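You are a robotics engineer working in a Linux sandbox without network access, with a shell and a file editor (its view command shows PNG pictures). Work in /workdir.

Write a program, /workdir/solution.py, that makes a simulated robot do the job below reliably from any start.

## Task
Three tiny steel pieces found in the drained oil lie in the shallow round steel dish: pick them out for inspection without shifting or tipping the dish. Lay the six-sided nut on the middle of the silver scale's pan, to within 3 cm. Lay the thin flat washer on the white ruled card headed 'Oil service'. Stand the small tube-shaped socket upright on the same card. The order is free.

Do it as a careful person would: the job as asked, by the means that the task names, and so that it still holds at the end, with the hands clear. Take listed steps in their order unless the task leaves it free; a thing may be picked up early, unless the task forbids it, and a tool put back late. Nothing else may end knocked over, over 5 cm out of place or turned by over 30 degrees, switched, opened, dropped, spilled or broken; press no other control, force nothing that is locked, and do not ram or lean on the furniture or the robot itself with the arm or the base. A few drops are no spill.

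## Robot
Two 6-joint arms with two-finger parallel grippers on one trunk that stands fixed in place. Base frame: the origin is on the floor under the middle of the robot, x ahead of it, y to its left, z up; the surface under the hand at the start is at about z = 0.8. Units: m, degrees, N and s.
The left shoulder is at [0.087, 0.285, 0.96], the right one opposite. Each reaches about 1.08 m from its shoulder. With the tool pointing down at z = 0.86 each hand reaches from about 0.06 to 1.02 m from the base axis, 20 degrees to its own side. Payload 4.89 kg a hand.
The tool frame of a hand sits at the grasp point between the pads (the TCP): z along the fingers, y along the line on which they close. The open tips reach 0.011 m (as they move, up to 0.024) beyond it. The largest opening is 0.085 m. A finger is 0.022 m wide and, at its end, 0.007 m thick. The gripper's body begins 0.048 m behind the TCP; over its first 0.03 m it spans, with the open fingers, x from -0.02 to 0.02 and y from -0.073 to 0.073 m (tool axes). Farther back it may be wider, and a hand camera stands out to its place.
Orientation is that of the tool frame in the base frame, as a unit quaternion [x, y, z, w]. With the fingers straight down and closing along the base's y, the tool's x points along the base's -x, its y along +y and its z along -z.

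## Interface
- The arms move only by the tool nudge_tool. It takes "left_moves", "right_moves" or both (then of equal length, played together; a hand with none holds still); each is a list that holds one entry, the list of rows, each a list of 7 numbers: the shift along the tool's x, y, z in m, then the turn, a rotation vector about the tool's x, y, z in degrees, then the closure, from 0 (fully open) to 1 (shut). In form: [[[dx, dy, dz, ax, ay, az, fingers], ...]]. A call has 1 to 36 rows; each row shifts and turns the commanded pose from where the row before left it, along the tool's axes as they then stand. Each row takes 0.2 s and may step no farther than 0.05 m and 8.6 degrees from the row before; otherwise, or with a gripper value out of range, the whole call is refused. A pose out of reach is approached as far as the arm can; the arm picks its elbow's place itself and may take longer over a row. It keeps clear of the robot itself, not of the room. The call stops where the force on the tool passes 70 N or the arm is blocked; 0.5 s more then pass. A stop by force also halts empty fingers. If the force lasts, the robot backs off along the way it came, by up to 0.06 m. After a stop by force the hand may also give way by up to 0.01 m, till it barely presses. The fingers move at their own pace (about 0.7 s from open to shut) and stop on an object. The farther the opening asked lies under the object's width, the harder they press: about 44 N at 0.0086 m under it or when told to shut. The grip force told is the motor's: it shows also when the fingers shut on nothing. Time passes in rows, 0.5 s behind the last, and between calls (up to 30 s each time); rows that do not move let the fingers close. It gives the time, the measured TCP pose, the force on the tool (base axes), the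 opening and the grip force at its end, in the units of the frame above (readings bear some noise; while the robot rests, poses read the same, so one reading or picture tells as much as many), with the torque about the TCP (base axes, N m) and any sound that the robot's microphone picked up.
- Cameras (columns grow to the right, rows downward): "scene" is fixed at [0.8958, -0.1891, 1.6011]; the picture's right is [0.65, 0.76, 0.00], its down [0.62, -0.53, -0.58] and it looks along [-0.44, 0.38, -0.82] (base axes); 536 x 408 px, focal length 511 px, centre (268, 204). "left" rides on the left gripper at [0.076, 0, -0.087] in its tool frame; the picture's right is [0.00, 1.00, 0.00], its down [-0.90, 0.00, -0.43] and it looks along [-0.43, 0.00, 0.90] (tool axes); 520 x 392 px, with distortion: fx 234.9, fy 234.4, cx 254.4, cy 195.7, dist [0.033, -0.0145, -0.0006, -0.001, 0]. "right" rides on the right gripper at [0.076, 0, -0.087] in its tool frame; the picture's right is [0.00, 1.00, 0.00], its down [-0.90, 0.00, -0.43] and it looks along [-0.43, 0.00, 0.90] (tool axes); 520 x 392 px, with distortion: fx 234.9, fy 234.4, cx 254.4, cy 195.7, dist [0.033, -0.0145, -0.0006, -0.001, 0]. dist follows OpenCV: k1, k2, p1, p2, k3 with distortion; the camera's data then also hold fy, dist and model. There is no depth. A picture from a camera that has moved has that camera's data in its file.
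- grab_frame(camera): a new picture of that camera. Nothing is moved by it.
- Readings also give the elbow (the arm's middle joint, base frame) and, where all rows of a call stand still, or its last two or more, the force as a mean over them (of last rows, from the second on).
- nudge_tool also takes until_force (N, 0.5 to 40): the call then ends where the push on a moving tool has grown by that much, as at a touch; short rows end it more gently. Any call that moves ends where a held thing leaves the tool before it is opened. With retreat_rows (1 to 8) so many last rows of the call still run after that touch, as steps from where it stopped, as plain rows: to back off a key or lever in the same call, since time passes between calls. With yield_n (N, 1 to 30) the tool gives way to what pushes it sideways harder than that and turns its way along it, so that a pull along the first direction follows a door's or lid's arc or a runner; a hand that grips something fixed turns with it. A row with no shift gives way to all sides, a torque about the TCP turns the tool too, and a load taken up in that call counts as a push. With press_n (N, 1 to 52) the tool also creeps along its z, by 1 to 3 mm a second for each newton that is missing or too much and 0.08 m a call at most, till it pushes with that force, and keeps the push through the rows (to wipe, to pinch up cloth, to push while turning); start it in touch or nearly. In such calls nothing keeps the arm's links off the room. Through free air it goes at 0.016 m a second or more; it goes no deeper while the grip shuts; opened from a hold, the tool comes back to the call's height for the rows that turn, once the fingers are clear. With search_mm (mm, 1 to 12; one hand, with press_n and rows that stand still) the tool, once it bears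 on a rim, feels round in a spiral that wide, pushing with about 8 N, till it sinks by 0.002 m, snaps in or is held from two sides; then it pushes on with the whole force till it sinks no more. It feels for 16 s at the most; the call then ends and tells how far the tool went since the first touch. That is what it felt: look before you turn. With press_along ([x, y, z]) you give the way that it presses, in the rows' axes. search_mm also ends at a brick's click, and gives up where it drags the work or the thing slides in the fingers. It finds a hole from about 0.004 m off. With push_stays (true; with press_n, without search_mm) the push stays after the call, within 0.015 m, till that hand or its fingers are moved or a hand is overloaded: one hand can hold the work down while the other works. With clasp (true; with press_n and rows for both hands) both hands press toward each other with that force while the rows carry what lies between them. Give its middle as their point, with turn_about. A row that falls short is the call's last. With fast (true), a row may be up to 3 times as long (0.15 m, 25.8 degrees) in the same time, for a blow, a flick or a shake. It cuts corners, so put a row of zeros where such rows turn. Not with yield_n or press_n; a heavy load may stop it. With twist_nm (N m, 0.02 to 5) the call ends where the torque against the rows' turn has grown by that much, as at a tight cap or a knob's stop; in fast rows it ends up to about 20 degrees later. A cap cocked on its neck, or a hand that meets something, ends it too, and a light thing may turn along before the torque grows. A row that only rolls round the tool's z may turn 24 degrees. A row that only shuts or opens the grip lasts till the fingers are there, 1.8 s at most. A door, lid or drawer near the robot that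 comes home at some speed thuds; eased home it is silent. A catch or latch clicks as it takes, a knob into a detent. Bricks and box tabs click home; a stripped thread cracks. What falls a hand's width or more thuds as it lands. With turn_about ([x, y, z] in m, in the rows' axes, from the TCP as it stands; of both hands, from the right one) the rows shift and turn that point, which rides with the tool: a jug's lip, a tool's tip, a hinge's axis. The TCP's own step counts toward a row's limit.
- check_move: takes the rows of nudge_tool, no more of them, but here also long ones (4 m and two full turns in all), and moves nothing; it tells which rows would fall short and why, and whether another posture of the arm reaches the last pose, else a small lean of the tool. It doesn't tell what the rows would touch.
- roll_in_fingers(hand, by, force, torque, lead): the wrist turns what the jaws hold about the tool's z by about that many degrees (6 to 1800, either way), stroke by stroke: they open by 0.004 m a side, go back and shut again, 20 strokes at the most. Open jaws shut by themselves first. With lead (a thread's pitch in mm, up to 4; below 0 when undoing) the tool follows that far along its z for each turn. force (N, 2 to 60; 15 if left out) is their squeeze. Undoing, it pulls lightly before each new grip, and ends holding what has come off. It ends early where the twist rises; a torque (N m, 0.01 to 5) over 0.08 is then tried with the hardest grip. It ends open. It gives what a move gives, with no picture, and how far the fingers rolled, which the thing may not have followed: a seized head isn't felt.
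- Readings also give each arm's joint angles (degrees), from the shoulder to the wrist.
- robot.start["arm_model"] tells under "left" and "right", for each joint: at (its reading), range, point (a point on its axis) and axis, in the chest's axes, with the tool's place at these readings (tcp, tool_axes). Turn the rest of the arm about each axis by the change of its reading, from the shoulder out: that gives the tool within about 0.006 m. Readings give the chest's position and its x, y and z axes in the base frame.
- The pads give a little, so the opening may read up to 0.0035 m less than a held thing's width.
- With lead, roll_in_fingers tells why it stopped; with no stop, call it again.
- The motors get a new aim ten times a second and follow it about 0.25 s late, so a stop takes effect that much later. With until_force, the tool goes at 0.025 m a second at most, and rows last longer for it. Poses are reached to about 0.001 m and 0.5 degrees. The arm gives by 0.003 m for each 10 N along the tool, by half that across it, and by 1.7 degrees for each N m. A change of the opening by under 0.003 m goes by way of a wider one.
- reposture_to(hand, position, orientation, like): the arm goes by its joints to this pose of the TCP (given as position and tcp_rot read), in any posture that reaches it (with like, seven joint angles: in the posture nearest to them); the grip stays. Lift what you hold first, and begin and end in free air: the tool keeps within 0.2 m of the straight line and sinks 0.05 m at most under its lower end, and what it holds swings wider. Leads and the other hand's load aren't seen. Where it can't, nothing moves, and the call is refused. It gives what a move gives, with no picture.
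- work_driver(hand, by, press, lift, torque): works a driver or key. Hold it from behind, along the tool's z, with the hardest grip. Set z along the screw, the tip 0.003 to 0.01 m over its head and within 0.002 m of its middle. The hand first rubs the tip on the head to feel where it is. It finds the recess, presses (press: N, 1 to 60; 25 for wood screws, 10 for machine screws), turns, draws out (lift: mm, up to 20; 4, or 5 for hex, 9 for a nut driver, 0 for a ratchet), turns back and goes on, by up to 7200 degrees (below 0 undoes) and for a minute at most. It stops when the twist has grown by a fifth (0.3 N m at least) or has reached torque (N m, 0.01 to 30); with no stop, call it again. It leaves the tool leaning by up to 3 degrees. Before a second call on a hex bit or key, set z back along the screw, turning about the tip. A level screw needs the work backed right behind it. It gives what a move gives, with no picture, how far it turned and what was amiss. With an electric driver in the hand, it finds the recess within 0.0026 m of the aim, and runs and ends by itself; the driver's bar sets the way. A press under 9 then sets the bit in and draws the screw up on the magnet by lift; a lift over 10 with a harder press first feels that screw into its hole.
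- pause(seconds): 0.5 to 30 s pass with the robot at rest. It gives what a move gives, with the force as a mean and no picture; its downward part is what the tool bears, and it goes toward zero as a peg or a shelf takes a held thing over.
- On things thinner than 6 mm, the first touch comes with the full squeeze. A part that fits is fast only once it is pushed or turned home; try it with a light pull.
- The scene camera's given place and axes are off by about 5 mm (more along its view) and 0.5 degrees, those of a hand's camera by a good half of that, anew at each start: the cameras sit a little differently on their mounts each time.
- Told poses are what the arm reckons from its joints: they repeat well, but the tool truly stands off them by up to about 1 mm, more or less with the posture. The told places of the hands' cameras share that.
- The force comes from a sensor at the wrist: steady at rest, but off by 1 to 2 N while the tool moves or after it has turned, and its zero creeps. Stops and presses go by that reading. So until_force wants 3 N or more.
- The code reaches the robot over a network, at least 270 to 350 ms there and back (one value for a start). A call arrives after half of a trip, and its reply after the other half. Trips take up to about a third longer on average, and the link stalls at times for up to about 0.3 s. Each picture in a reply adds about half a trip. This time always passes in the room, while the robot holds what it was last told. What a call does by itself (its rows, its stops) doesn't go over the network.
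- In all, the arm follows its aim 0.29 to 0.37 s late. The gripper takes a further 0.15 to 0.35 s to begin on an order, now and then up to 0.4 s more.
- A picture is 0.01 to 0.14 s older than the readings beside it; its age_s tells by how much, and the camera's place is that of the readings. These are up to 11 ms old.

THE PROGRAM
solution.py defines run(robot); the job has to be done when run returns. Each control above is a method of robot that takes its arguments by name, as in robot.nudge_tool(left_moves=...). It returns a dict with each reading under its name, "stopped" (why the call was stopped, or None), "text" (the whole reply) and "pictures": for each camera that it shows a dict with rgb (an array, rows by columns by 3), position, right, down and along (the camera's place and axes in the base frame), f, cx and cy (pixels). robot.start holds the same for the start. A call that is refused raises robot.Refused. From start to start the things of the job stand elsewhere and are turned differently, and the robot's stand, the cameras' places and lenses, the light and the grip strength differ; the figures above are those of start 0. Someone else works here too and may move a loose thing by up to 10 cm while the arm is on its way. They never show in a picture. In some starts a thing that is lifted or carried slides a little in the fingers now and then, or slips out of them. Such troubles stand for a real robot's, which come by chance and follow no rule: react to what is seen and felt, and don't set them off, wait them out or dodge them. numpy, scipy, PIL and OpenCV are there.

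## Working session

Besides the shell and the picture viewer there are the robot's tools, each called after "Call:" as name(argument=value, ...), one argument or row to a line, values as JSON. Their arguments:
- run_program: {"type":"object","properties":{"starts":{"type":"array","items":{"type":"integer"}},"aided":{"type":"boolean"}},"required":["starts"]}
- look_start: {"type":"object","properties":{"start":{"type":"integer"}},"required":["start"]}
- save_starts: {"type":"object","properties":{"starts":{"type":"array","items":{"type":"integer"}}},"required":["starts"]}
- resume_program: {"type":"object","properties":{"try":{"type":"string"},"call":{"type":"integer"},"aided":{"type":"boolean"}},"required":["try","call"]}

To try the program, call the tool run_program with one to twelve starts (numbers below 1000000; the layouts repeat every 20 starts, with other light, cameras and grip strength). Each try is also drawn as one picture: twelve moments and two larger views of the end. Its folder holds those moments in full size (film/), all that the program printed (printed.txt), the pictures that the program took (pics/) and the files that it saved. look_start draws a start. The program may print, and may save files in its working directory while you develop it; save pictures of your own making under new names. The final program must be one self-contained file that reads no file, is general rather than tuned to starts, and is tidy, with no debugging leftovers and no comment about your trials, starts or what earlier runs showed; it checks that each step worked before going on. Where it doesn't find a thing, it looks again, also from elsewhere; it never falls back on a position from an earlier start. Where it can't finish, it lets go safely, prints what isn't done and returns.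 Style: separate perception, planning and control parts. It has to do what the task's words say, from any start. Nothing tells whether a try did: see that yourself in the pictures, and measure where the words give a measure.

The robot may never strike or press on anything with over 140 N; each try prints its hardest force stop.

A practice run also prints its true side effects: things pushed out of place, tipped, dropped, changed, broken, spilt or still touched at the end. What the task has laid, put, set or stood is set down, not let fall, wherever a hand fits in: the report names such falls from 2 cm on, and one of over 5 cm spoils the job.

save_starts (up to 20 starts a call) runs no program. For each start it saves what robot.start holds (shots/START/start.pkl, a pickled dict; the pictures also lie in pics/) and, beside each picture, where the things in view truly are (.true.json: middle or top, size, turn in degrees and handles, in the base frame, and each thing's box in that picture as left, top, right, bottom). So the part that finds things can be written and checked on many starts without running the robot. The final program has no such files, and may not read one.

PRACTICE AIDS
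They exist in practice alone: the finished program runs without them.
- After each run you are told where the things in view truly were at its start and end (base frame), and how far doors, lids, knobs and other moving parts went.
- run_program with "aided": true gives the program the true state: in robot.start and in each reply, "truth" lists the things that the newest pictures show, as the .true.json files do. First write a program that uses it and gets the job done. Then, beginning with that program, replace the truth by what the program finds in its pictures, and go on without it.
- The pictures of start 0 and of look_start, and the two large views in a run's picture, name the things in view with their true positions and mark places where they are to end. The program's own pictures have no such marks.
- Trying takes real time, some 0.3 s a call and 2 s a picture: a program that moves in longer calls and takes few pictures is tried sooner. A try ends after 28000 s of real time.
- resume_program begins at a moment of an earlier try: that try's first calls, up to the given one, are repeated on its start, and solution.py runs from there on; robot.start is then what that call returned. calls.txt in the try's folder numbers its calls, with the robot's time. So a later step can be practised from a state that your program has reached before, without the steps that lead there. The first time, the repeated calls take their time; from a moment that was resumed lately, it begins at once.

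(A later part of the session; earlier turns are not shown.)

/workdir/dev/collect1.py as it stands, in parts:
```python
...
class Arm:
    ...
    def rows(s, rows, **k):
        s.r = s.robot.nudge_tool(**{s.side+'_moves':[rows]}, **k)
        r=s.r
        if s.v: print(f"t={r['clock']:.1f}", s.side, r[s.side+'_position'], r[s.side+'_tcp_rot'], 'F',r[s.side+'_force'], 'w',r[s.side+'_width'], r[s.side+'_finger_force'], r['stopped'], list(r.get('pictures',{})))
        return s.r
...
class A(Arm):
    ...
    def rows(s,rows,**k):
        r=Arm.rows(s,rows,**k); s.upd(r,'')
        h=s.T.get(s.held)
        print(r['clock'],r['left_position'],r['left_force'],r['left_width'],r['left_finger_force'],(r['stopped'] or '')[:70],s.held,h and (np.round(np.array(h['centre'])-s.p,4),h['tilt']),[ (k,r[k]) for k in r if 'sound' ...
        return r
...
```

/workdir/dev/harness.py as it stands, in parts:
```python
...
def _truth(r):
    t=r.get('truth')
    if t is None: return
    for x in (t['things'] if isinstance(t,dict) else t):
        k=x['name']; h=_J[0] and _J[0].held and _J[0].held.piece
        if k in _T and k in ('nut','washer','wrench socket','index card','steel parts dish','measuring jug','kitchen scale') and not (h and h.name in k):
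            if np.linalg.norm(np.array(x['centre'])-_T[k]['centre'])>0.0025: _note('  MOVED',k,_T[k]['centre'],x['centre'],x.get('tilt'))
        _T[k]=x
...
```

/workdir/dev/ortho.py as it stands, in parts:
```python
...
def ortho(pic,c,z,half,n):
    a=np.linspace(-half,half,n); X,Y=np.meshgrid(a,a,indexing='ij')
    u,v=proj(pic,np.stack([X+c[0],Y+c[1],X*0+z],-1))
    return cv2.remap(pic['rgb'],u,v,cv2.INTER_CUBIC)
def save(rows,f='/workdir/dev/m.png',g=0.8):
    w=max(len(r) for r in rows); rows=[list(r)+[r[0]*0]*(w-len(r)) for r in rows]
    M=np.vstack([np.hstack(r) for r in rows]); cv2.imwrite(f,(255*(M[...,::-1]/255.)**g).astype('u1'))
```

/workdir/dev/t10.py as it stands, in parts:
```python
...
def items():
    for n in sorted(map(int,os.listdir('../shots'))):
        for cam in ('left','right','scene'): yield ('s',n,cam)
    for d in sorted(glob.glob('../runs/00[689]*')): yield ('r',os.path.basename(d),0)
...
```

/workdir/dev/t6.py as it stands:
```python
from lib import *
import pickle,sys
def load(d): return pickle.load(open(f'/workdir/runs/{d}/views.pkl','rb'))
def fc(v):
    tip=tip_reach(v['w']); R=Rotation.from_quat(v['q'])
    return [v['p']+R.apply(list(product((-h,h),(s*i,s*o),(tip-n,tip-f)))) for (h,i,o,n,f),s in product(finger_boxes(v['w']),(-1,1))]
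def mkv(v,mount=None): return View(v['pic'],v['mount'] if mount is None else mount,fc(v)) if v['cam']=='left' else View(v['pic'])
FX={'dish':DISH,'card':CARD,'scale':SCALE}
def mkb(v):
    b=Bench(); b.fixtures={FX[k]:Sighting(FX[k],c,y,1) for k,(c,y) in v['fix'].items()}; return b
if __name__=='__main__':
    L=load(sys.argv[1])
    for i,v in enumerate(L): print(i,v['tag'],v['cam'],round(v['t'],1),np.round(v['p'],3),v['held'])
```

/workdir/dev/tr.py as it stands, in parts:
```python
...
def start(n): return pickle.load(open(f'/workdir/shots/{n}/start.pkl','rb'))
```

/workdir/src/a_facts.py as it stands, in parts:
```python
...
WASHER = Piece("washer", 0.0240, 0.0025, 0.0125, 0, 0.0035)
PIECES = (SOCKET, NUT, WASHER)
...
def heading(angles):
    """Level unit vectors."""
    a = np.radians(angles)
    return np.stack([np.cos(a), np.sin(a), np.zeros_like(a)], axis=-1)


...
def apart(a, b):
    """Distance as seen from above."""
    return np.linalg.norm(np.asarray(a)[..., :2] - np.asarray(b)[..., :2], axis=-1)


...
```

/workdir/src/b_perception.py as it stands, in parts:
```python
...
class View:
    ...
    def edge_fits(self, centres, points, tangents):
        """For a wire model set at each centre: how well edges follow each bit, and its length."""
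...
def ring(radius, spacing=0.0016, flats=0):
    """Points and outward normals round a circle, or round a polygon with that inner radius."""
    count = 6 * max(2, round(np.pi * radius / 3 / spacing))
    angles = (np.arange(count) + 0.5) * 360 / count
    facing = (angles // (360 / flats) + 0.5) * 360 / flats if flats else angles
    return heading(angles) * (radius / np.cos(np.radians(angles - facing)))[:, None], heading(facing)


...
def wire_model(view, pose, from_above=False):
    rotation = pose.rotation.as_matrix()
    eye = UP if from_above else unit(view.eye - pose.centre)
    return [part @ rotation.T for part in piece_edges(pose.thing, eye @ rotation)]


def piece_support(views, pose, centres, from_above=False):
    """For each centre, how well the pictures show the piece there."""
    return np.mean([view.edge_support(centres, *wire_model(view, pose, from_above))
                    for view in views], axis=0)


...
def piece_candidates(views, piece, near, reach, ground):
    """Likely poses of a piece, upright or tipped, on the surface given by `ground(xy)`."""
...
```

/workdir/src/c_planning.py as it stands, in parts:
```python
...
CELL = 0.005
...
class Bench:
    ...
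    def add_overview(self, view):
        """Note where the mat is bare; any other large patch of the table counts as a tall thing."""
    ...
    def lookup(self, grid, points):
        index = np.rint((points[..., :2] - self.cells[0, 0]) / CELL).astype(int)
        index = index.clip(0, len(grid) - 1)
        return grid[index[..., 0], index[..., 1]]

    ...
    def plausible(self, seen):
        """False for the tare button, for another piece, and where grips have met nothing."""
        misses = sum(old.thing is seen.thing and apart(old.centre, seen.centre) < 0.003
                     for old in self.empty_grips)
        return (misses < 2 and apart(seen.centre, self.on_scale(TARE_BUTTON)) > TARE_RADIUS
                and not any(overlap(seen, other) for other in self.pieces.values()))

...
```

```bash
cd /workdir && awk '$1>405 && $1<768' runs/016_start14/log.txt | grep -vE ' mv (10|[4-9]) .*0\.08[45]' | grep -v 'best_arrangement -> $' | cut -c1-190; for s in 17 27; do echo $s; grep -hE 'PUT|!!|plan_grasp' runs/016_start$s/log.txt | cut -c1-110; done
```

```text
 411.6 best_arrangement -> <washer [0.5996 0.2352 0.8012] y0 s0.45 err[ 0.6 -0.8 -1.8] tilt8>
 411.6 survey [0.5989 0.2354 0.8032] -20.0 1.0 -> .
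 411.6 plan_grasp -> C(P([0.5996 0.2352 0.8231],-10,0),span0.0240,play0.011,turn0.0,off0.000,r0.204)
 411.6       mv 11 [0.5998, 0.2354, 0.8596] [0.2, 0.1, 0.6] 0.0348 0.1 
 416.5       mv 3 [0.5998, 0.2348, 0.8586] [-0.2, -0.2, -0.2] 0.0348 0.1 
 418.2 glimpse <washer [0.5999 0.2352 0.8012] y0 s0.40 err[ 0.9 -0.8 -1.8] tilt8>
 418.2       mv 11 [0.6002, 0.2352, 0.834] [0.6, 0.4, 0.3] 0.0348 0.0 
 422.1 glimpse <washer [0.6005 0.235  0.8012] y0 s0.52 err[ 1.5 -1.  -1.8] tilt8>
 422.1       mv 16 [0.6, 0.2349, 0.8259] [-0.5, 0.4, 0.5] 0.0348 0.1 stopped in row 10 (left hand): the force on the tool changed
 425.7       mv 9 [0.5998, 0.2351, 0.826] [0.1, -0.4, 1.0] 0.0348 0.4 stopped in row 3 (left hand): the force on the tool changed 
 427.4       mv 6 [0.5998, 0.2351, 0.8266] [-0.7, 0.3, 5.0] 0.024 13.2 
 431.2 pick -> None
 431.2 PUT washer 0.003
 431.2 plan_release -> C(P([0.5215 0.2569 0.8286],0,0),span0.0240,play0.011,turn0.0,off0.000,r0.213)
 431.2       mv 8 [0.5357, 0.2533, 0.8678] [0.0, -0.6, -0.4] 0.0196 0.0 stopped in row 8 (left hand): the held thing left the tool;  [ 0.0063  0.0047 -0.0648] 0
 433.6 deliver !! the washer slipped out of the fingers
 433.6       mv 4 [0.5357, 0.253, 0.8771] [-0.5, -0.1, -0.4] 0.0196 0.1 
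 445.3 survey [0.593 0.237 0.831] 20.0 1.0 -> .
 445.3       mv 13 [0.6013, 0.2368, 1.0307] [0.1, 0.4, -0.5] 0.0848 0.0 
 460.2 survey [0.458 0.15 ] 20.0 1.0 -> .
 470.2 survey [0.552 0.148] 20.0 1.0 -> .
 480.4 survey [0.622 0.148] 20.0 1.0 -> .
 480.4       mv 13 [0.5372, 0.0431, 1.0292] [0.4, 0.4, -0.4] 0.0848 0.1 
 484.8 locate_fixture dish -> <dish [0.5288 0.044  0.841 ] y0 s0.80 err[-1.2  2.  20. ] tilt0>
 495.3 survey [0.5342 0.2431 0.802 ] 20.0 1.0 -> .
 505.5 best_arrangement -> <socket [0.619  0.2832 0.8083] y4 s0.29 TIPPED err[ 0.  -0.8  0.3] tilt91>
 505.5 survey [0.6032 0.3075 0.802 ] 20.0 1.0 -> .
 516.1 survey [0.6716 0.2612 0.818 ] 20.0 1.0 -> .
 526.1 survey [0.6712 0.1912 0.818 ] 20.0 1.0 -> .
 536.4 survey [0.5549 0.3204 0.802 ] 20.0 1.0 -> .
 536.4       mv 13 [0.6071, 0.113, 0.8774] [1.0, -0.2, 0.6] 0.0848 0.1 
 548.1 survey [0.5688 0.1133 0.841 ] 20.0 1.0 -> .
 548.1       mv 12 [0.7015, 0.0988, 0.8786] [0.3, -0.2, 0.6] 0.0848 0.0 
 559.5 survey [0.6708 0.1212 0.818 ] 20.0 1.0 -> .
 569.8 survey [0.7386 0.2609 0.818 ] 20.0 1.0 -> .
 579.8 best_arrangement -> <nut [0.7889 0.1901 0.822 ] y2 s0.31 err[ 0.9 -0.9  0. ] tilt0>
 579.8 survey [0.7382 0.1909 0.818 ] 20.0 1.0 -> .
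 591.7 survey [0.4888 0.1133 0.841 ] 20.0 1.0 -> .
 591.7       mv 11 [0.7688, 0.1001, 0.8771] [0.5, 0.1, 1.0] 0.0848 0.0 
 603.0 survey [0.7378 0.1209 0.818 ] 20.0 1.0 -> .
 614.0 survey [0.6088 0.044  0.841 ] 20.0 1.0 -> .
 625.1 survey [0.5288 0.044  0.841 ] 20.0 1.0 -> .
 628.9   MOVED measuring jug [0.77, 0.413, 0.872] [0.778, 0.501, 0.877] 9
 632.6   MOVED measuring jug [0.778, 0.501, 0.877] [0.782, 0.49, 0.872] 0
 636.3 survey [0.8046 0.2605 0.818 ] 20.0 1.0 -> .
 646.1 best_arrangement -> <nut [0.7889 0.1903 0.822 ] y-4 s0.33 err[ 0.9 -0.7  0. ] tilt0>
 646.1 survey [0.8042 0.1905 0.818 ] 20.0 1.0 -> .
 656.7 survey [0.8038 0.1205 0.818 ] 20.0 1.0 -> .
 656.7       mv 11 [0.4808, 0.0226, 0.8789] [0.8, 0.3, 0.4] 0.0848 0.2 
 668.0 survey [0.4488 0.044  0.841 ] 20.0 1.0 -> .
 678.9 survey [ 0.5688 -0.0253  0.841 ] 20.0 1.0 -> .
 678.9       mv 11 [0.9034, 0.2385, 0.8771] [0.2, -0.1, 1.0] 0.0848 0.1 
 690.1 survey [0.8716 0.2602 0.818 ] 20.0 1.0 -> .
 700.1 survey [0.8712 0.1902 0.818 ] 20.0 1.0 -> .
 700.1       mv 12 [0.5252, -0.0171, 0.8789] [0.4, -0.5, -1.3] 0.0848 0.0 
 711.6 survey [ 0.4888 -0.0253  0.841 ] 20.0 1.0 -> .
 711.6       mv 12 [0.8804, 0.1576, 0.878] [-0.3, -0.9, -2.2] 0.0848 0.0 
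 723.0 survey [0.8708 0.1202 0.818 ] 20.0 1.0 -> .
 737.5 survey [ 0.686 -0.164] 20.0 1.0 -> .
 737.5       mv 14 [0.4984, 0.3202, 1.0297] [0.8, -0.1, 0.2] 0.0848 0.1 
 752.7 best_arrangement -> <socket [0.6195 0.2835 0.8083] y6 s0.22 TIPPED err[ 0.5 -0.5  0.3] tilt91>
 752.7 survey [0.636 0.284] 20.0 1.0 -> .
 752.7   MOVED measuring jug [0.782, 0.49, 0.872] [0.795, 0.516, 0.872] 0
 757.4 survey !! the hand did not arrive (stopped in row 7 (left hand): the arm was blocked (forearm on something outside); the commanded pose is now the measured one)
 767.1 best_arrangement -> <socket [0.6193 0.2835 0.8083] y6 s0.27 TIPPED err[ 0.3 -0.5  0.3] tilt91>
 767.1 survey [0.6195 0.2835 0.8083] 0.0 1.0 -> .
 767.1 plan_grasp -> C(P([0.6193 0.2835 0.8237],6,0),span0.0166,play0.011,turn0.0,off0.000,r0.256)
 767.1       mv 11 [0.6193, 0.2829, 0.8598] [-0.3, -0.7, -0.1] 0.0276 0.1 
17
  38.5 plan_grasp -> C(P([0.4998 0.0316 0.8377],-10,0),span0.0166,play0.011,turn0.0,off0.000,r0.031)
  58.0 PUT socket 0.002
  85.3 plan_grasp -> C(P([0.5566 0.2297 0.8237],0,0),span0.0166,play0.011,turn0.0,off0.000,r0.212)
 106.8 PUT socket 0.006
 135.2 plan_grasp -> C(P([0.5974 0.3144 0.8237],0,0),span0.0166,play0.011,turn0.0,off0.000,r0.303)
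 156.5 PUT socket None
 183.4 plan_grasp -> C(P([ 0.53   -0.0084  0.8377],-90,0),span0.0166,play0.011,turn0.0,off0.000,r0.028)
 201.8 PUT nut 0.002
 231.9 plan_grasp -> C(P([0.5622 0.2342 0.8237],-6,0),span0.0166,play0.011,turn0.0,off0.000,r0.218)
 252.6 PUT nut 0.006
 280.7 plan_grasp -> C(P([0.5937 0.315  0.8237],0,0),span0.0166,play0.011,turn0.0,off0.000,r0.303)
 301.1 PUT nut None
 329.1 plan_grasp -> C(P([0.55   0.0418 0.8371],40,0),span0.0240,play0.011,turn0.0,off0.000,r0.031)
 347.4 PUT washer 0.001
 376.4 plan_grasp -> C(P([0.5931 0.3095 0.8231],70,0),span0.0240,play0.011,turn0.0,off0.000,r0.297)
 396.8 PUT washer 0.003
 425.8 plan_grasp -> C(P([0.5627 0.2379 0.8255],70,30),span0.0240,play0.011,turn0.0,off0.004,r0.218)
 445.5 PUT washer 0.005
 476.0 plan_grasp -> C(P([0.5934 0.3159 0.8251],70,-15),span0.0240,play0.011,turn0.0,off0.002,r0.302)
 495.3 PUT washer 0.007
 522.5 plan_grasp -> C(P([0.5607 0.2276 0.8251],70,15),span0.0240,play0.011,turn0.0,off0.002,r0.213)
 544.6 PUT washer 0.01
 575.4 plan_grasp -> C(P([0.5961 0.3197 0.8251],70,-15),span0.0240,play0.011,turn0.0,off0.002,r0.306)
 595.1 PUT washer 0.014
 624.2 plan_grasp -> C(P([0.5559 0.2202 0.8231],70,0),span0.0240,play0.011,turn0.0,off0.004,r0.207)
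 642.2 PUT washer -0.003
 670.3 plan_grasp -> C(P([0.5901 0.3057 0.8251],0,0),span0.0240,play0.011,turn0.0,off0.000,r0.293)
 687.7 PUT washer None
 745.2 plan_grasp -> C(P([0.5365 0.3349 0.8279],-92,-32),span0.0166,play0.011,turn90.0,off0.012,r0.304)
 750.8 pick !! the hand did not arrive (stopped in row 12 (left hand): the arm was blocked (forearm on somethi
 761.0 plan_grasp -> C(P([0.5366 0.3405 0.8257],87,50),span0.0166,play0.011,turn-90.0,off0.018,r0.304)
 766.1 pick !! the hand did not arrive (stopped in row 12 (left hand): the arm was blocked (forearm on somethi
 775.8 plan_grasp -> C(P([0.536  0.3345 0.8279],-90,-32),span0.0166,play0.011,turn90.0,off0.012,r0.303)
 781.1 pick !! the hand did not arrive (stopped in row 14 (left hand): the arm was blocked (forearm on somethi
 791.6 plan_grasp -> C(P([0.5365 0.3403 0.8257],88,50),span0.0166,play0.011,turn-90.0,off0.018,r0.304)
 796.0 pick !! the hand did not arrive (stopped in row 10 (left hand): the arm was blocked (forearm on somethi
 806.7 plan_grasp -> C(P([0.5356 0.323  0.8257],88,0),span0.0166,play0.011,turn0.0,off0.000,r0.304)
 828.6 PUT socket None
 828.6 plan_grasp -> C(P([0.5313 0.2956 0.8257],0,0),span0.0166,play0.011,turn0.0,off0.000,r0.276)
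 828.6 plan_grasp -> C(P([0.5313 0.2956 0.8257],10,0),span0.0166,play0.011,turn0.0,off0.000,r0.276)
 828.6 plan_grasp -> C(P([0.5313 0.2956 0.8257],-10,0),span0.0166,play0.011,turn0.0,off0.000,r0.276)
 828.6 plan_grasp -> C(P([0.5313 0.2956 0.8257],20,0),span0.0166,play0.011,turn0.0,off0.000,r0.276)
 828.6 plan_grasp -> C(P([0.5478 0.2896 0.8257],-20,50),span0.0166,play0.011,turn-90.0,off0.018,r0.276)
 858.7 plan_grasp -> C(P([0.5465 0.2933 0.8257],-14,50),span0.0166,play0.011,turn-90.0,off0.018,r0.278)
 885.7 PUT socket None
27
  37.0 plan_grasp -> C(P([0.4648 0.1152 0.8377],-30,0),span0.0166,play0.011,turn0.0,off0.000,r0.035)
  56.5 PUT socket 0.002
  83.1 plan_grasp -> C(P([0.4783 0.2915 0.8237],0,0),span0.0166,play0.011,turn0.0,off0.000,r0.193)
 103.7 PUT socket 0.006
 131.3 plan_grasp -> C(P([0.497  0.3816 0.8237],0,0),span0.0166,play0.011,turn0.0,off0.000,r0.283)
 152.1 PUT socket None
 178.6 plan_grasp -> C(P([0.4948 0.0755 0.8377],26,0),span0.0166,play0.011,turn0.0,off0.000,r0.024)
 197.6 PUT nut 0.002
 226.2 plan_grasp -> C(P([0.4804 0.297  0.8237],-4,0),span0.0166,play0.011,turn0.0,off0.000,r0.199)
 246.3 PUT nut 0.006
 274.1 plan_grasp -> C(P([0.4972 0.3817 0.8237],-2,0),span0.0166,play0.011,turn0.0,off0.000,r0.283)
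 294.9 PUT nut None
 323.3 plan_grasp -> C(P([0.5147 0.1252 0.8371],50,0),span0.0240,play0.011,turn0.0,off0.000,r0.032)
 340.3 PUT washer 0.001
 368.6 plan_grasp -> C(P([0.4956 0.376  0.8231],80,0),span0.0240,play0.011,turn0.0,off0.000,r0.277)
 389.4 PUT washer 0.003
 390.9 deliver !! the washer slipped out of the fingers
 402.7 plan_grasp -> C(P([0.4948 0.3777 0.8231],80,0),span0.0240,play0.011,turn0.0,off0.000,r0.279)
 422.1 PUT washer 0.005
 423.6 deliver !! the washer slipped out of the fingers
 435.1 plan_grasp -> C(P([0.4972 0.3775 0.8231],80,0),span0.0240,play0.011,turn0.0,off0.000,r0.279)
 455.0 PUT washer 0.007
 466.2 lower !! the washer slipped out of the fingers
 466.2 deliver !! the washer slipped out of the fingers
 501.1 plan_grasp -> C(P([0.479  0.2874 0.8231],80,0),span0.0240,play0.011,turn0.0,off0.004,r0.193)
 521.0 PUT washer 0.01
 549.0 plan_grasp -> C(P([0.4972 0.3887 0.8231],80,0),span0.0240,play0.011,turn0.0,off0.004,r0.286)
 564.4 PUT washer 0.014
 592.9 plan_grasp -> C(P([0.477  0.2824 0.8231],80,0),span0.0240,play0.011,turn0.0,off0.004,r0.188)
 608.9 PUT washer -0.003
 636.6 plan_grasp -> C(P([0.4946 0.3725 0.8251],0,0),span0.0240,play0.011,turn0.0,off0.000,r0.274)
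 653.1 PUT washer None
```

View /workdir/runs/016_start14/film.png

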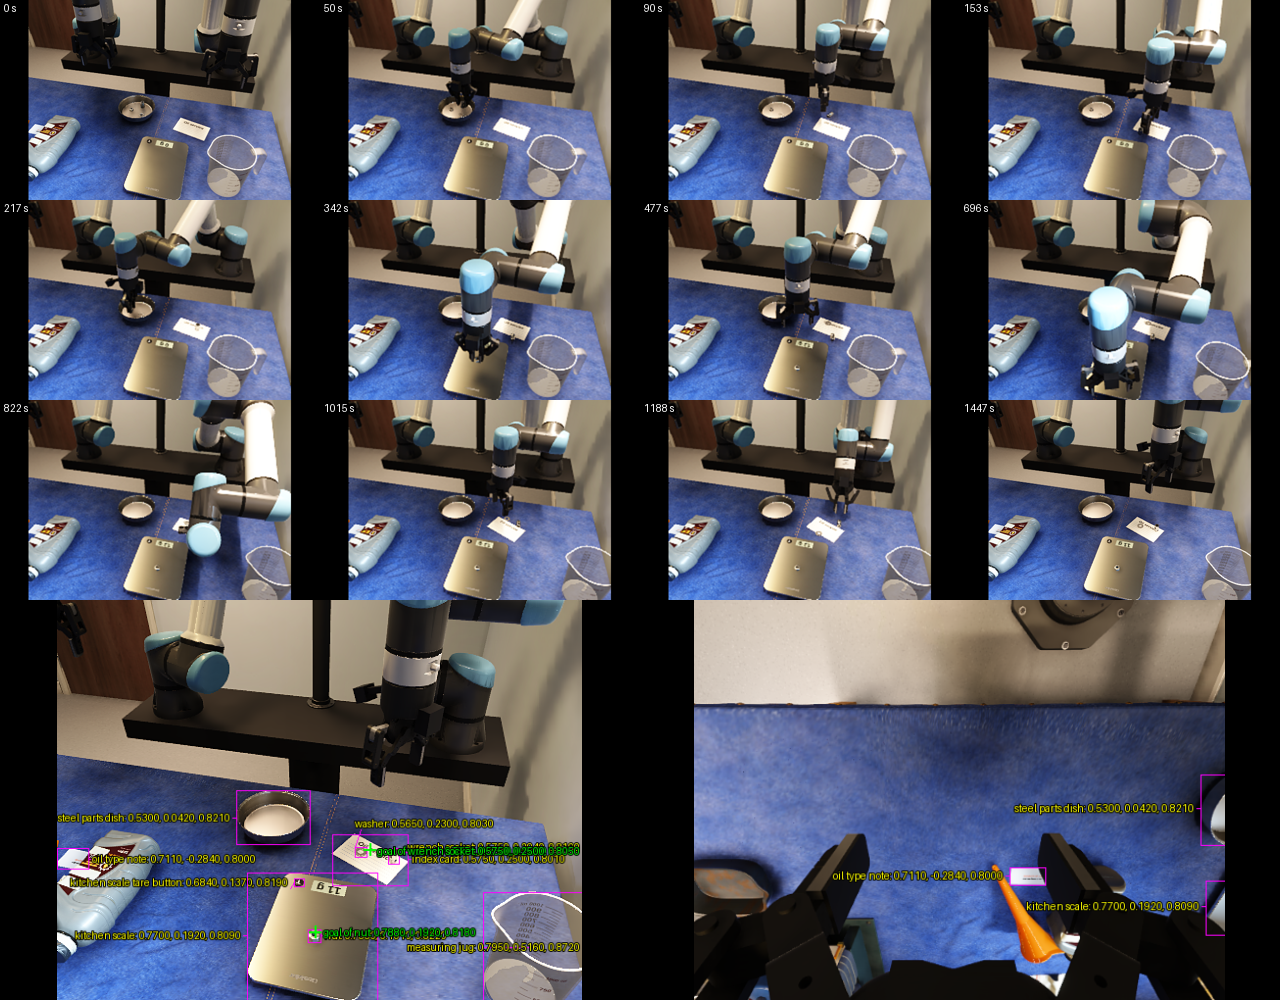

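```bash
cd /workdir/dev && cat lib.py ortho.py | head -40; python - <<'EOF'
from t6 import *
L=load('016_start14')
print(L[20]['T']['measuring jug']); print(L[20]['T']['index card'])
import pickle
s=pickle.load(open('/workdir/shots/14/start.pkl','rb'))
print(s['arm_model']['left'])
EOF
```

```text
import glob as _g
for _f in sorted(_g.glob('/workdir/src/?_*.py')): exec(compile(open(_f).read(),_f,'exec'))
import pickle,numpy as np,cv2,glob
def load(d): return pickle.load(open(d+'/views.pkl','rb'))
def proj(pic,P):
    A=np.array([pic['right'],pic['down'],pic['along']]); q=(P-pic['position'])@A.T
    x,y=q[...,0]/q[...,2],q[...,1]/q[...,2]
    if 'dist' in pic:
        k1,k2,p1,p2,k3=pic['dist']; r=x*x+y*y; g=1+k1*r+k2*r*r
        x,y=x*g+2*p1*x*y+p2*(r+2*x*x),y*g+p1*(r+2*y*y)+2*p2*x*y
    return (pic['f']*x+pic['cx']).astype('f4'),(pic.get('fy',pic['f'])*y+pic['cy']).astype('f4')
def ortho(pic,c,z,half,n):
    a=np.linspace(-half,half,n); X,Y=np.meshgrid(a,a,indexing='ij')
    u,v=proj(pic,np.stack([X+c[0],Y+c[1],X*0+z],-1))
    return cv2.remap(pic['rgb'],u,v,cv2.INTER_CUBIC)
def save(rows,f='/workdir/dev/m.png',g=0.8):
    w=max(len(r) for r in rows); rows=[list(r)+[r[0]*0]*(w-len(r)) for r in rows]
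    M=np.vstack([np.hstack(r) for r in rows]); cv2.imwrite(f,(255*(M[...,::-1]/255.)**g).astype('u1'))
{'name': 'measuring jug', 'centre': [0.77, 0.413, 0.872], 'size': [0.173, 0.12, 0.145], 'yaw': 110.0, 'tilt': 0, 'foot_top_z': [0.8, 0.945], 'handles': [[0.743, 0.488, 0.88]]}
{'name': 'index card', 'centre': [0.568, 0.276, 0.801], 'size': [0.127, 0.076, 0.002], 'yaw': 75.0, 'tilt': 0, 'foot_top_z': [0.8, 0.802]}
{'at': [-7.11, 9.59, 0.0, 90.6, 100.29, 89.97, -7.07], 'range': [[-170.0, 170.0], [-95.0, 112.0], [0.0, 0.0], [2.0, 164.0], [-66.0, 273.0], [-170.0, 170.0], [-175.0, 175.0]], 'point': [[0.06, 0.42, 0.0], [0.0771, 0.2831, 0.0], [0.0771, 0.2831, 0.0], [0.1311, 0.4218, 0.4191], [0.514, 0.4696, 0.3497], [0.5297, 0.3435, 0.3497], [0.6291, 0.3559, 0.2499]], 'axis': [[0.0, 0.0, -1.0], [-0.1237, 0.9923, 0.0], [0.0, 0.0, 0.0], [-0.1237, 0.9923, 0.0], [0.1237, -0.9923, 0.0], [0.9923, 0.1237, 0.0018], [-0.0018, 0.0003, 1.0]], 'slides': [False, False, False, False, False, False, False], 'tcp': [0.6294, 0.3558, 0.1078], 'tool_axes': [[-1.0, -0.0006, -0.0018], [-0.0006, 1.0, -0.0003], [0.0018, -0.0003, -1.0]]}
```

```bash
cd /workdir/dev && cat > t14.py <<'EOF'
from t6 import *
import glob
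ims=[]
for d in sys.argv[1:]:
    L=load(d); b=mkb(L[12])
    for v in L[:12]:
        if v['cam']=='left' and v['p'][2]>1.02: b.add_overview(mkv(v,L[-1]['mount']))
    im=np.dstack([b.bare*200,b.table*90,(b.tall_distance==0)*255]).astype('u1'); im=cv2.resize(im,None,fx=2,fy=2,interpolation=0)
    px=lambda p:tuple(int(x) for x in ((np.array(p[:2])-b.cells[0,0])/CELL*2)[::-1])
    j=L[12]['T']['measuring jug']; c=np.array(j['centre'])-0.0265*heading(j['yaw'])
    cv2.circle(im,px(c),24,(255,255,255),1); cv2.circle(im,px(j['handles'][0]),3,(255,255,255),1)
    for y in (0.5,0.6,0.7): cv2.line(im,px((0.2,y)),px((0.3,y)),(255,255,255),1)
    pts=c+ring(0.06,0.01)[0]; print(d,'max dist of jug rim from tall',b.lookup(b.tall_distance,pts).max().round(3),'left edge',b.cells[b.table>0][:,1].max().round(3))
    ims.append(im[100:480,100:520])
while len(ims)%3: ims.append(ims[0]*0)
cv2.imwrite('m.png',np.vstack([np.hstack(ims[i:i+3]) for i in range(0,len(ims),3)]))
EOF
python t14.py 016_start14 016_start17 016_start27 012_start24 012_start25 012_start28
```

```text
016_start14 max dist of jug rim from tall 0.025 left edge 0.595
016_start17 max dist of jug rim from tall 0.03 left edge 0.545
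016_start27 max dist of jug rim from tall 0.025 left edge 0.595
012_start24 max dist of jug rim from tall 0.025 left edge 0.545
012_start25 max dist of jug rim from tall 0.025 left edge 0.545
012_start28 max dist of jug rim from tall 0.03 left edge 0.545
```

View /workdir/dev/m.png

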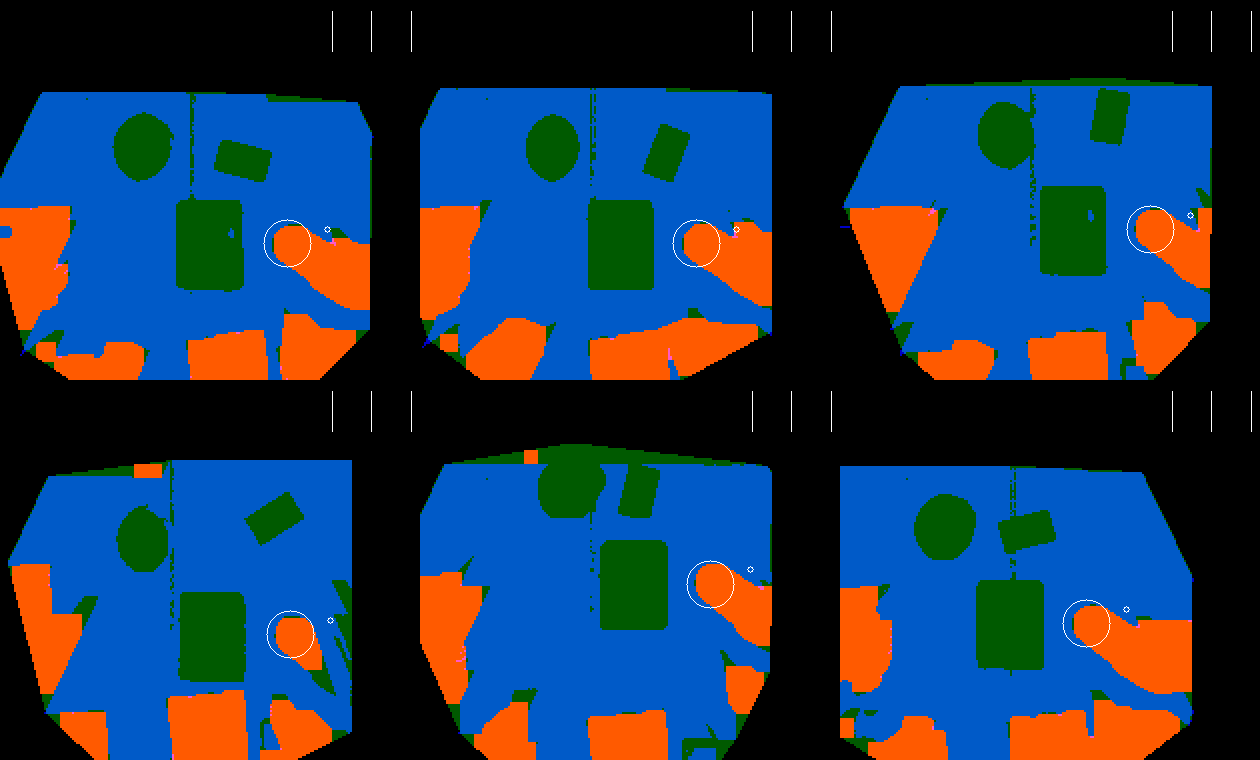

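```bash
cd /workdir/dev && cat > t15.py <<'EOF'
from t6 import *
import ortho
L=load('016_start14'); rows=[]
for t0,t1 in ((485,495.3),(435,445.3),(860,871.3)):
    V=[v for v in L if t0<v['t']<=t1+0.05 and v['tag'].endswith('survey')][-3:]; b=mkb(V[0]); w=np.array(V[0]['T']['washer']['centre']); views=[mkv(v) for v in V]
    c=sorted(piece_candidates(views,WASHER,w,0.02,b.ground),key=lambda s:-s.score)[:2]
    print(w,V[0]['T']['washer']['tilt'],[(np.round(s.centre,4),round(s.score,2),piece_support(views,s,s.centre[None]).round(2)) for s in c])
    rows.append([ortho.ortho(v['pic'],w,0.804,0.04,300) for v in V])
ortho.save(rows,g=1)
EOF
python t15.py; python - <<'EOF'
import json,glob,numpy as np
for s in range(20):
    T={}
    for f in glob.glob(f'/workdir/shots/{s}/pics/*.true.json'):
        t=json.load(open(f))
        for x in (t['things'] if isinstance(t,dict) else t): T[x['name']]=x
    c=T.get('index card'); d=T.get('steel parts dish'); n=T.get('taped engine oil bottle')
    if c and d:
        jug=np.array(d['centre'][:2])+[0.249,0.345]
        print(s,c['centre'][:2],c['yaw'],'edge',n and round(n['centre'][1]+0.783,2),'jug',np.linalg.norm(jug-c['centre'][:2]).round(3),'dish',d['centre'][:2])
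    else: print(s,list(T))
EOF
```

```text
[0.542 0.258 0.803] 0 [(array([0.543 , 0.258 , 0.8032]), 0.28, array([0.35], dtype=float32)), (array([0.5418, 0.253 , 0.8032]), 0.2, array([0.27], dtype=float32))]
[0.542 0.258 0.803] 0 [(array([0.5425, 0.2582, 0.8032]), 0.16, array([0.24], dtype=float32)), (array([0.5408, 0.2523, 0.8032]), 0.14, array([0.2], dtype=float32))]
[0.543 0.255 0.803] 0 [(array([0.5437, 0.2543, 0.8032]), 0.34, array([0.38], dtype=float32)), (array([0.5419, 0.2514, 0.8032]), 0.27, array([0.32], dtype=float32))]
0 [0.528, 0.28] -14.0 edge 0.55 jug 0.259 dish [0.511, 0.05]
1 [0.488, 0.366] 164.0 edge 0.55 jug 0.332 dish [0.57, 0.05]
2 [0.45, 0.256] -15.0 edge 0.55 jug 0.3 dish [0.467, 0.05]
3 [0.491, 0.324] -149.0 edge 0.6 jug 0.338 dish [0.58, -0.011]
4 [0.513, 0.354] 122.0 edge 0.55 jug 0.297 dish [0.558, 0.05]
5 [0.447, 0.216] -13.0 edge 0.55 jug 0.294 dish [0.431, 0.05]
6 [0.537, 0.286] 11.0 edge 0.55 jug 0.242 dish [0.53, -0.056]
7 [0.459, 0.343] 170.0 edge 0.6 jug 0.303 dish [0.495, 0.1]
8 [0.545, 0.134] 105.0 edge 0.55 jug 0.279 dish [0.53, -0.059]
9 [0.674, 0.429] 70.0 edge 0.6 jug 0.22 dish [0.644, 0.1]
10 [0.487, 0.213] 112.0 edge 0.55 jug 0.353 dish [0.54, 0.05]
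11 [0.526, 0.326] 46.0 edge 0.55 jug 0.345 dish [0.615, 0.05]
12 [0.52, 0.33] 148.0 edge 0.6 jug 0.286 dish [0.533, 0.1]
13 [0.503, 0.252] -59.0 edge 0.55 jug 0.325 dish [0.53, 0.079]
14 [0.568, 0.276] 75.0 edge 0.6 jug 0.238 dish [0.53, 0.042]
15 [0.387, 0.365] 170.0 edge 0.6 jug 0.42 dish [0.55, 0.1]
16 [0.558, 0.374] 45.0 edge 0.6 jug 0.324 dish [0.625, 0.1]
17 [0.55, 0.283] 158.0 edge 0.55 jug 0.242 dish [0.53, 0.016]
18 [0.632, 0.191] 94.0 edge 0.55 jug 0.237 dish [0.58, -0.023]
19 [0.579, 0.34] -152.0 edge 0.55 jug 0.202 dish [0.53, -0.032]
```

View /workdir/dev/m.png

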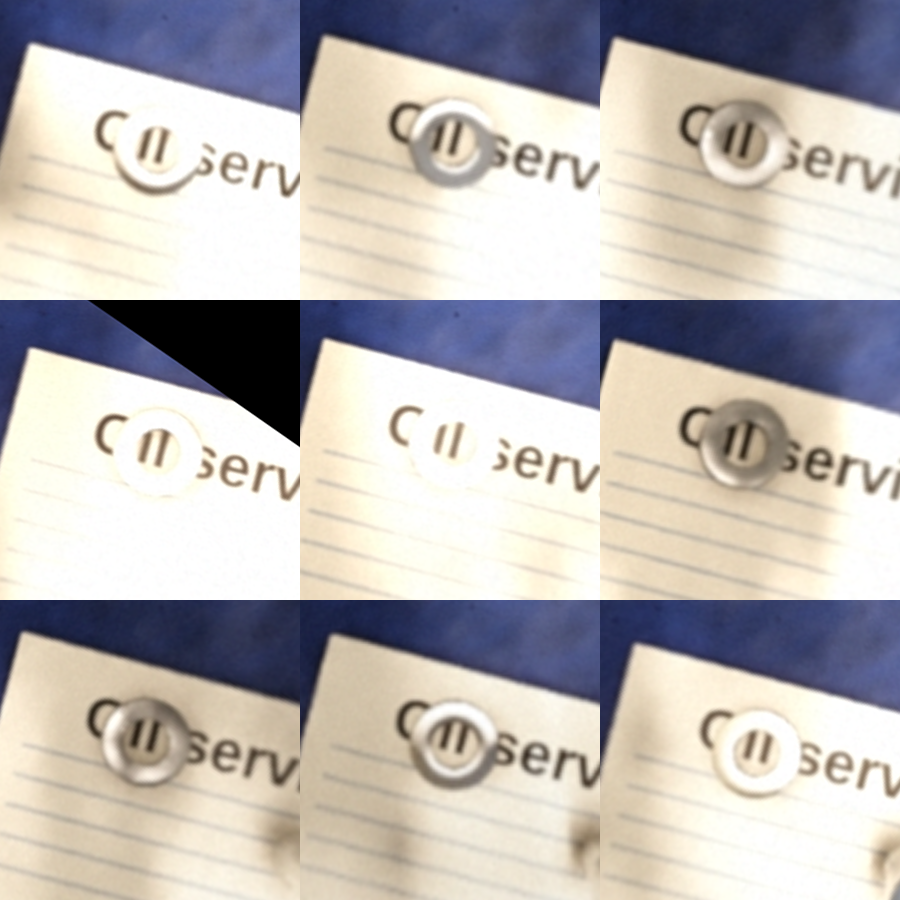

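```bash
cd /workdir/dev && cat > t16.py <<'EOF'
from t6 import *
import glob,os
from multiprocessing import Pool
cv2.setNumThreads(1)
NM={'socket':'wrench socket','nut':'nut','washer':'washer'}
def job(d):
    L=[v for v in load(d) if v['tag'].endswith('survey')]; out=[]
    i=0; k=0
    while i+2<len(L):
        V=L[i:i+3]
        if V[2]['t']-V[0]['t']>8.5 or apart(V[0]['p'],V[2]['p'])>0.07 or apart(V[0]['p'],V[1]['p'])>0.04 or apart(V[1]['p'],V[2]['p'])>0.04: i+=1; continue
        i+=3; k+=1
        if V[1]['p'][2]>0.9 or (k>8 and k%2): continue
        b=mkb(V[0]); views=[mkv(v) for v in V]; T=V[2]['T']
        spot=V[1]['p']+Rotation.from_quat(V[1]['q']).apply([0.0224,0,0])
        for pc in PIECES:
            for s in piece_candidates(views,pc,spot,0.058,b.ground):
                if not b.plausible(s): continue
                t=T[NM[pc.name]]; tipped=45<t['tilt']<135
                ds={q:apart(s.centre,T[n]['centre']) for q,n in NM.items()}
                lab='true' if ds[pc.name]<0.003 and tipped==s.tipped else 'near' if min(ds.values())<0.018 else 'false'
                per=[v.edge_fits(s.centre[None],*wire_model(v,s)) for v in views]
                out.append(dict(run=d,t=V[2]['t'],pc=pc.name,tipped=s.tipped,lab=lab,c=s.centre,score=s.score,fits=[p[0][0] for p in per],sup=[float(np.average(p[0][0],weights=p[1][0])) for p in per]))
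    return out
if __name__=='__main__':
    ds=[os.path.basename(d) for p in ('006','009','012','016') for d in glob.glob(f'/workdir/runs/{p}_*')]
    with Pool(2) as p: R=sum(p.map(job,ds,1),[])
    pickle.dump(R,open('pc2.pkl','wb')); print(len(R))
EOF
time OMP_NUM_THREADS=1 python t16.py
```

```text
7639
real	4m45.448s
user	8m6.341s
sys	0m36.028s
```

```bash
cd /workdir/dev && cat > t17.py <<'EOF'
import pickle,numpy as np,itertools
R=pickle.load(open('pc2.pkl','rb'))
def conv(r,idx):
    f=np.concatenate([r['fits'][i] for i in idx]); return (np.mean([r['sup'][i] for i in idx])+np.percentile(np.convolve(f,np.ones(4)/4,'valid'),35))/2
S={'all':lambda r:conv(r,(0,1,2)),'best2':lambda r:max(conv(r,i) for i in itertools.combinations(range(3),2)),'best1':lambda r:max(conv(r,(i,)) for i in range(3))}
S['mix']=lambda r:(S['all'](r)+S['best1'](r))/2
for key in sorted({(r['pc'],r['tipped']) for r in R}):
    print(key)
    for n,f in S.items():
        t=np.sort([f(r) for r in R if (r['pc'],r['tipped'])==key and r['lab']=='true']); x=np.sort([f(r) for r in R if (r['pc'],r['tipped'])==key and r['lab']=='false'])[::-1]
        print('  ',n,len(t),'true low',t[:7].round(2),'med',np.median(t).round(2) if len(t) else '','| false high',x[:6].round(2))
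EOF
python t17.py
```

```text
('nut', False)
   all 105 true low [0.26 0.28 0.28 0.28 0.28 0.29 0.29] med 0.33 | false high [0.17 0.17 0.16 0.16 0.16 0.15]
   best2 105 true low [0.27 0.29 0.29 0.29 0.3  0.3  0.3 ] med 0.35 | false high [0.19 0.17 0.17 0.17 0.17 0.17]
   best1 105 true low [0.27 0.29 0.29 0.3  0.31 0.32 0.32] med 0.36 | false high [0.2  0.2  0.19 0.19 0.19 0.19]
   mix 105 true low [0.26 0.28 0.29 0.3  0.3  0.3  0.31] med 0.35 | false high [0.18 0.18 0.17 0.17 0.17 0.17]
('nut', True)
   all 3 true low [0.31 0.34 0.34] med 0.34 | false high [0.34 0.29 0.29 0.26 0.26 0.25]
   best2 3 true low [0.32 0.37 0.39] med 0.37 | false high [0.43 0.41 0.4  0.4  0.39 0.38]
   best1 3 true low [0.37 0.43 0.45] med 0.43 | false high [0.53 0.52 0.51 0.51 0.51 0.5 ]
   mix 3 true low [0.34 0.38 0.39] med 0.38 | false high [0.39 0.38 0.37 0.36 0.36 0.35]
('socket', False)
   all 133 true low [0.15 0.15 0.15 0.16 0.16 0.16 0.16] med 0.36 | false high [0.11 0.1  0.1  0.09 0.09 0.09]
   best2 133 true low [0.17 0.17 0.18 0.18 0.18 0.19 0.19] med 0.42 | false high [0.19 0.19 0.17 0.17 0.17 0.16]
   best1 133 true low [0.19 0.2  0.2  0.2  0.21 0.21 0.21] med 0.46 | false high [0.35 0.31 0.3  0.29 0.29 0.29]
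   mix 133 true low [0.18 0.18 0.18 0.19 0.19 0.19 0.2 ] med 0.4 | false high [0.21 0.19 0.19 0.19 0.19 0.19]
('socket', True)
   all 76 true low [0.21 0.21 0.22 0.24 0.24 0.24 0.24] med 0.31 | false high [0.24 0.21 0.21 0.21 0.21 0.21]
   best2 76 true low [0.23 0.24 0.26 0.27 0.27 0.27 0.28] med 0.33 | false high [0.28 0.28 0.27 0.26 0.26 0.26]
   best1 76 true low [0.25 0.28 0.28 0.28 0.28 0.29 0.29] med 0.38 | false high [0.38 0.38 0.38 0.36 0.36 0.35]
   mix 76 true low [0.23 0.24 0.25 0.26 0.27 0.27 0.27] med 0.33 | false high [0.31 0.29 0.27 0.27 0.26 0.25]
('washer', False)
   all 440 true low [0.1  0.14 0.15 0.18 0.18 0.18 0.18] med 0.34 | false high [0.29 0.29 0.28 0.28 0.28 0.28]
   best2 440 true low [0.17 0.2  0.22 0.22 0.23 0.23 0.23] med 0.38 | false high [0.3  0.29 0.29 0.29 0.29 0.29]
   best1 440 true low [0.21 0.22 0.23 0.24 0.25 0.25 0.25] med 0.41 | false high [0.31 0.31 0.3  0.3  0.3  0.3 ]
   mix 440 true low [0.18 0.2  0.21 0.22 0.22 0.22 0.23] med 0.38 | false high [0.3  0.29 0.29 0.29 0.29 0.29]
```

```bash
cd /workdir/dev && cat >> t17.py <<'EOF'
print('=====')
for key in sorted({(r['pc'],r['tipped']) for r in R}):
    print(key)
    for n in ('all','best2','best1') if key[0]=='washer' else ('all',):
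        f=S[n]; G={}
        for r in R:
            if (r['pc'],r['tipped'])==key and r['lab']=='true': G[r['run'],r['t']]=max(G.get((r['run'],r['t']),0),f(r))
        t=np.sort(list(G.values())); print('  ',n,len(t),t[:9].round(2),[(k[0][:3]+k[0][9:],round(k[1])) for k in sorted(G,key=G.get)[:3]])
    F=sorted([r for r in R if (r['pc'],r['tipped'])==key and r['lab']=='false'],key=lambda r:-r['score'])[:4]
    print('    false',[(r['run'][:3]+r['run'][9:],round(r['t']),r['c'].round(3).tolist(),round(r['score'],2)) for r in F])
EOF
python t17.py | sed -n '/=====/,$p'
```

```text
=====
('nut', False)
   all 105 [0.26 0.28 0.28 0.28 0.28 0.29 0.29 0.29 0.29] [('00928', 166), ('00928', 205), ('00638', 369)]
    false [('01617', 859, [0.573, 0.256, 0.806], 0.17), ('01227', 210, [0.486, 0.318, 0.806], 0.17), ('01627', 698, [0.489, 0.318, 0.806], 0.16), ('01617', 940, [0.573, 0.258, 0.806], 0.16)]
('nut', True)
   all 3 [0.31 0.34 0.34] [('00921', 411), ('00921', 220), ('00921', 229)]
    false [('00639', 235, [0.576, 0.339, 0.81], 0.34), ('00927', 116, [0.554, 0.135, 0.808], 0.29), ('00927', 116, [0.551, 0.139, 0.808], 0.29), ('00639', 235, [0.541, 0.32, 0.81], 0.26)]
('socket', False)
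   all 82 [0.17 0.24 0.25 0.27 0.28 0.32 0.32 0.32 0.32] [('01627', 83), ('01617', 85), ('01614', 153)]
    false [('01617', 281, [0.57, 0.259, 0.816], 0.11), ('00927', 254, [0.646, 0.228, 0.832], 0.1), ('01617', 135, [0.571, 0.26, 0.816], 0.1), ('01627', 131, [0.482, 0.323, 0.816], 0.09)]
('socket', True)
   all 42 [0.21 0.24 0.24 0.24 0.25 0.25 0.25 0.26 0.26] [('00928', 473), ('01617', 792), ('01617', 735)]
    false [('0120', 209, [0.569, 0.269, 0.81], 0.24), ('00639', 235, [0.538, 0.319, 0.81], 0.21), ('0120', 209, [0.486, 0.292, 0.81], 0.21), ('01214', 220, [0.556, 0.234, 0.81], 0.21)]
('washer', False)
   all 156 [0.29 0.3  0.33 0.44 0.45 0.45 0.46 0.47 0.47] [('00921', 574), ('00921', 698), ('01614', 871)]
   best2 156 [0.36 0.5  0.51 0.51 0.51 0.52 0.52 0.52 0.53] [('01614', 871), ('00928', 614), ('00928', 754)]
   best1 156 [0.37 0.51 0.52 0.53 0.53 0.53 0.54 0.54 0.54] [('01614', 871), ('00928', 614), ('00928', 754)]
    false [('01627', 83, [0.489, 0.316, 0.803], 0.29), ('01215', 213, [0.417, 0.339, 0.803], 0.29), ('01627', 698, [0.491, 0.317, 0.803], 0.28), ('01227', 210, [0.489, 0.316, 0.803], 0.28)]
```

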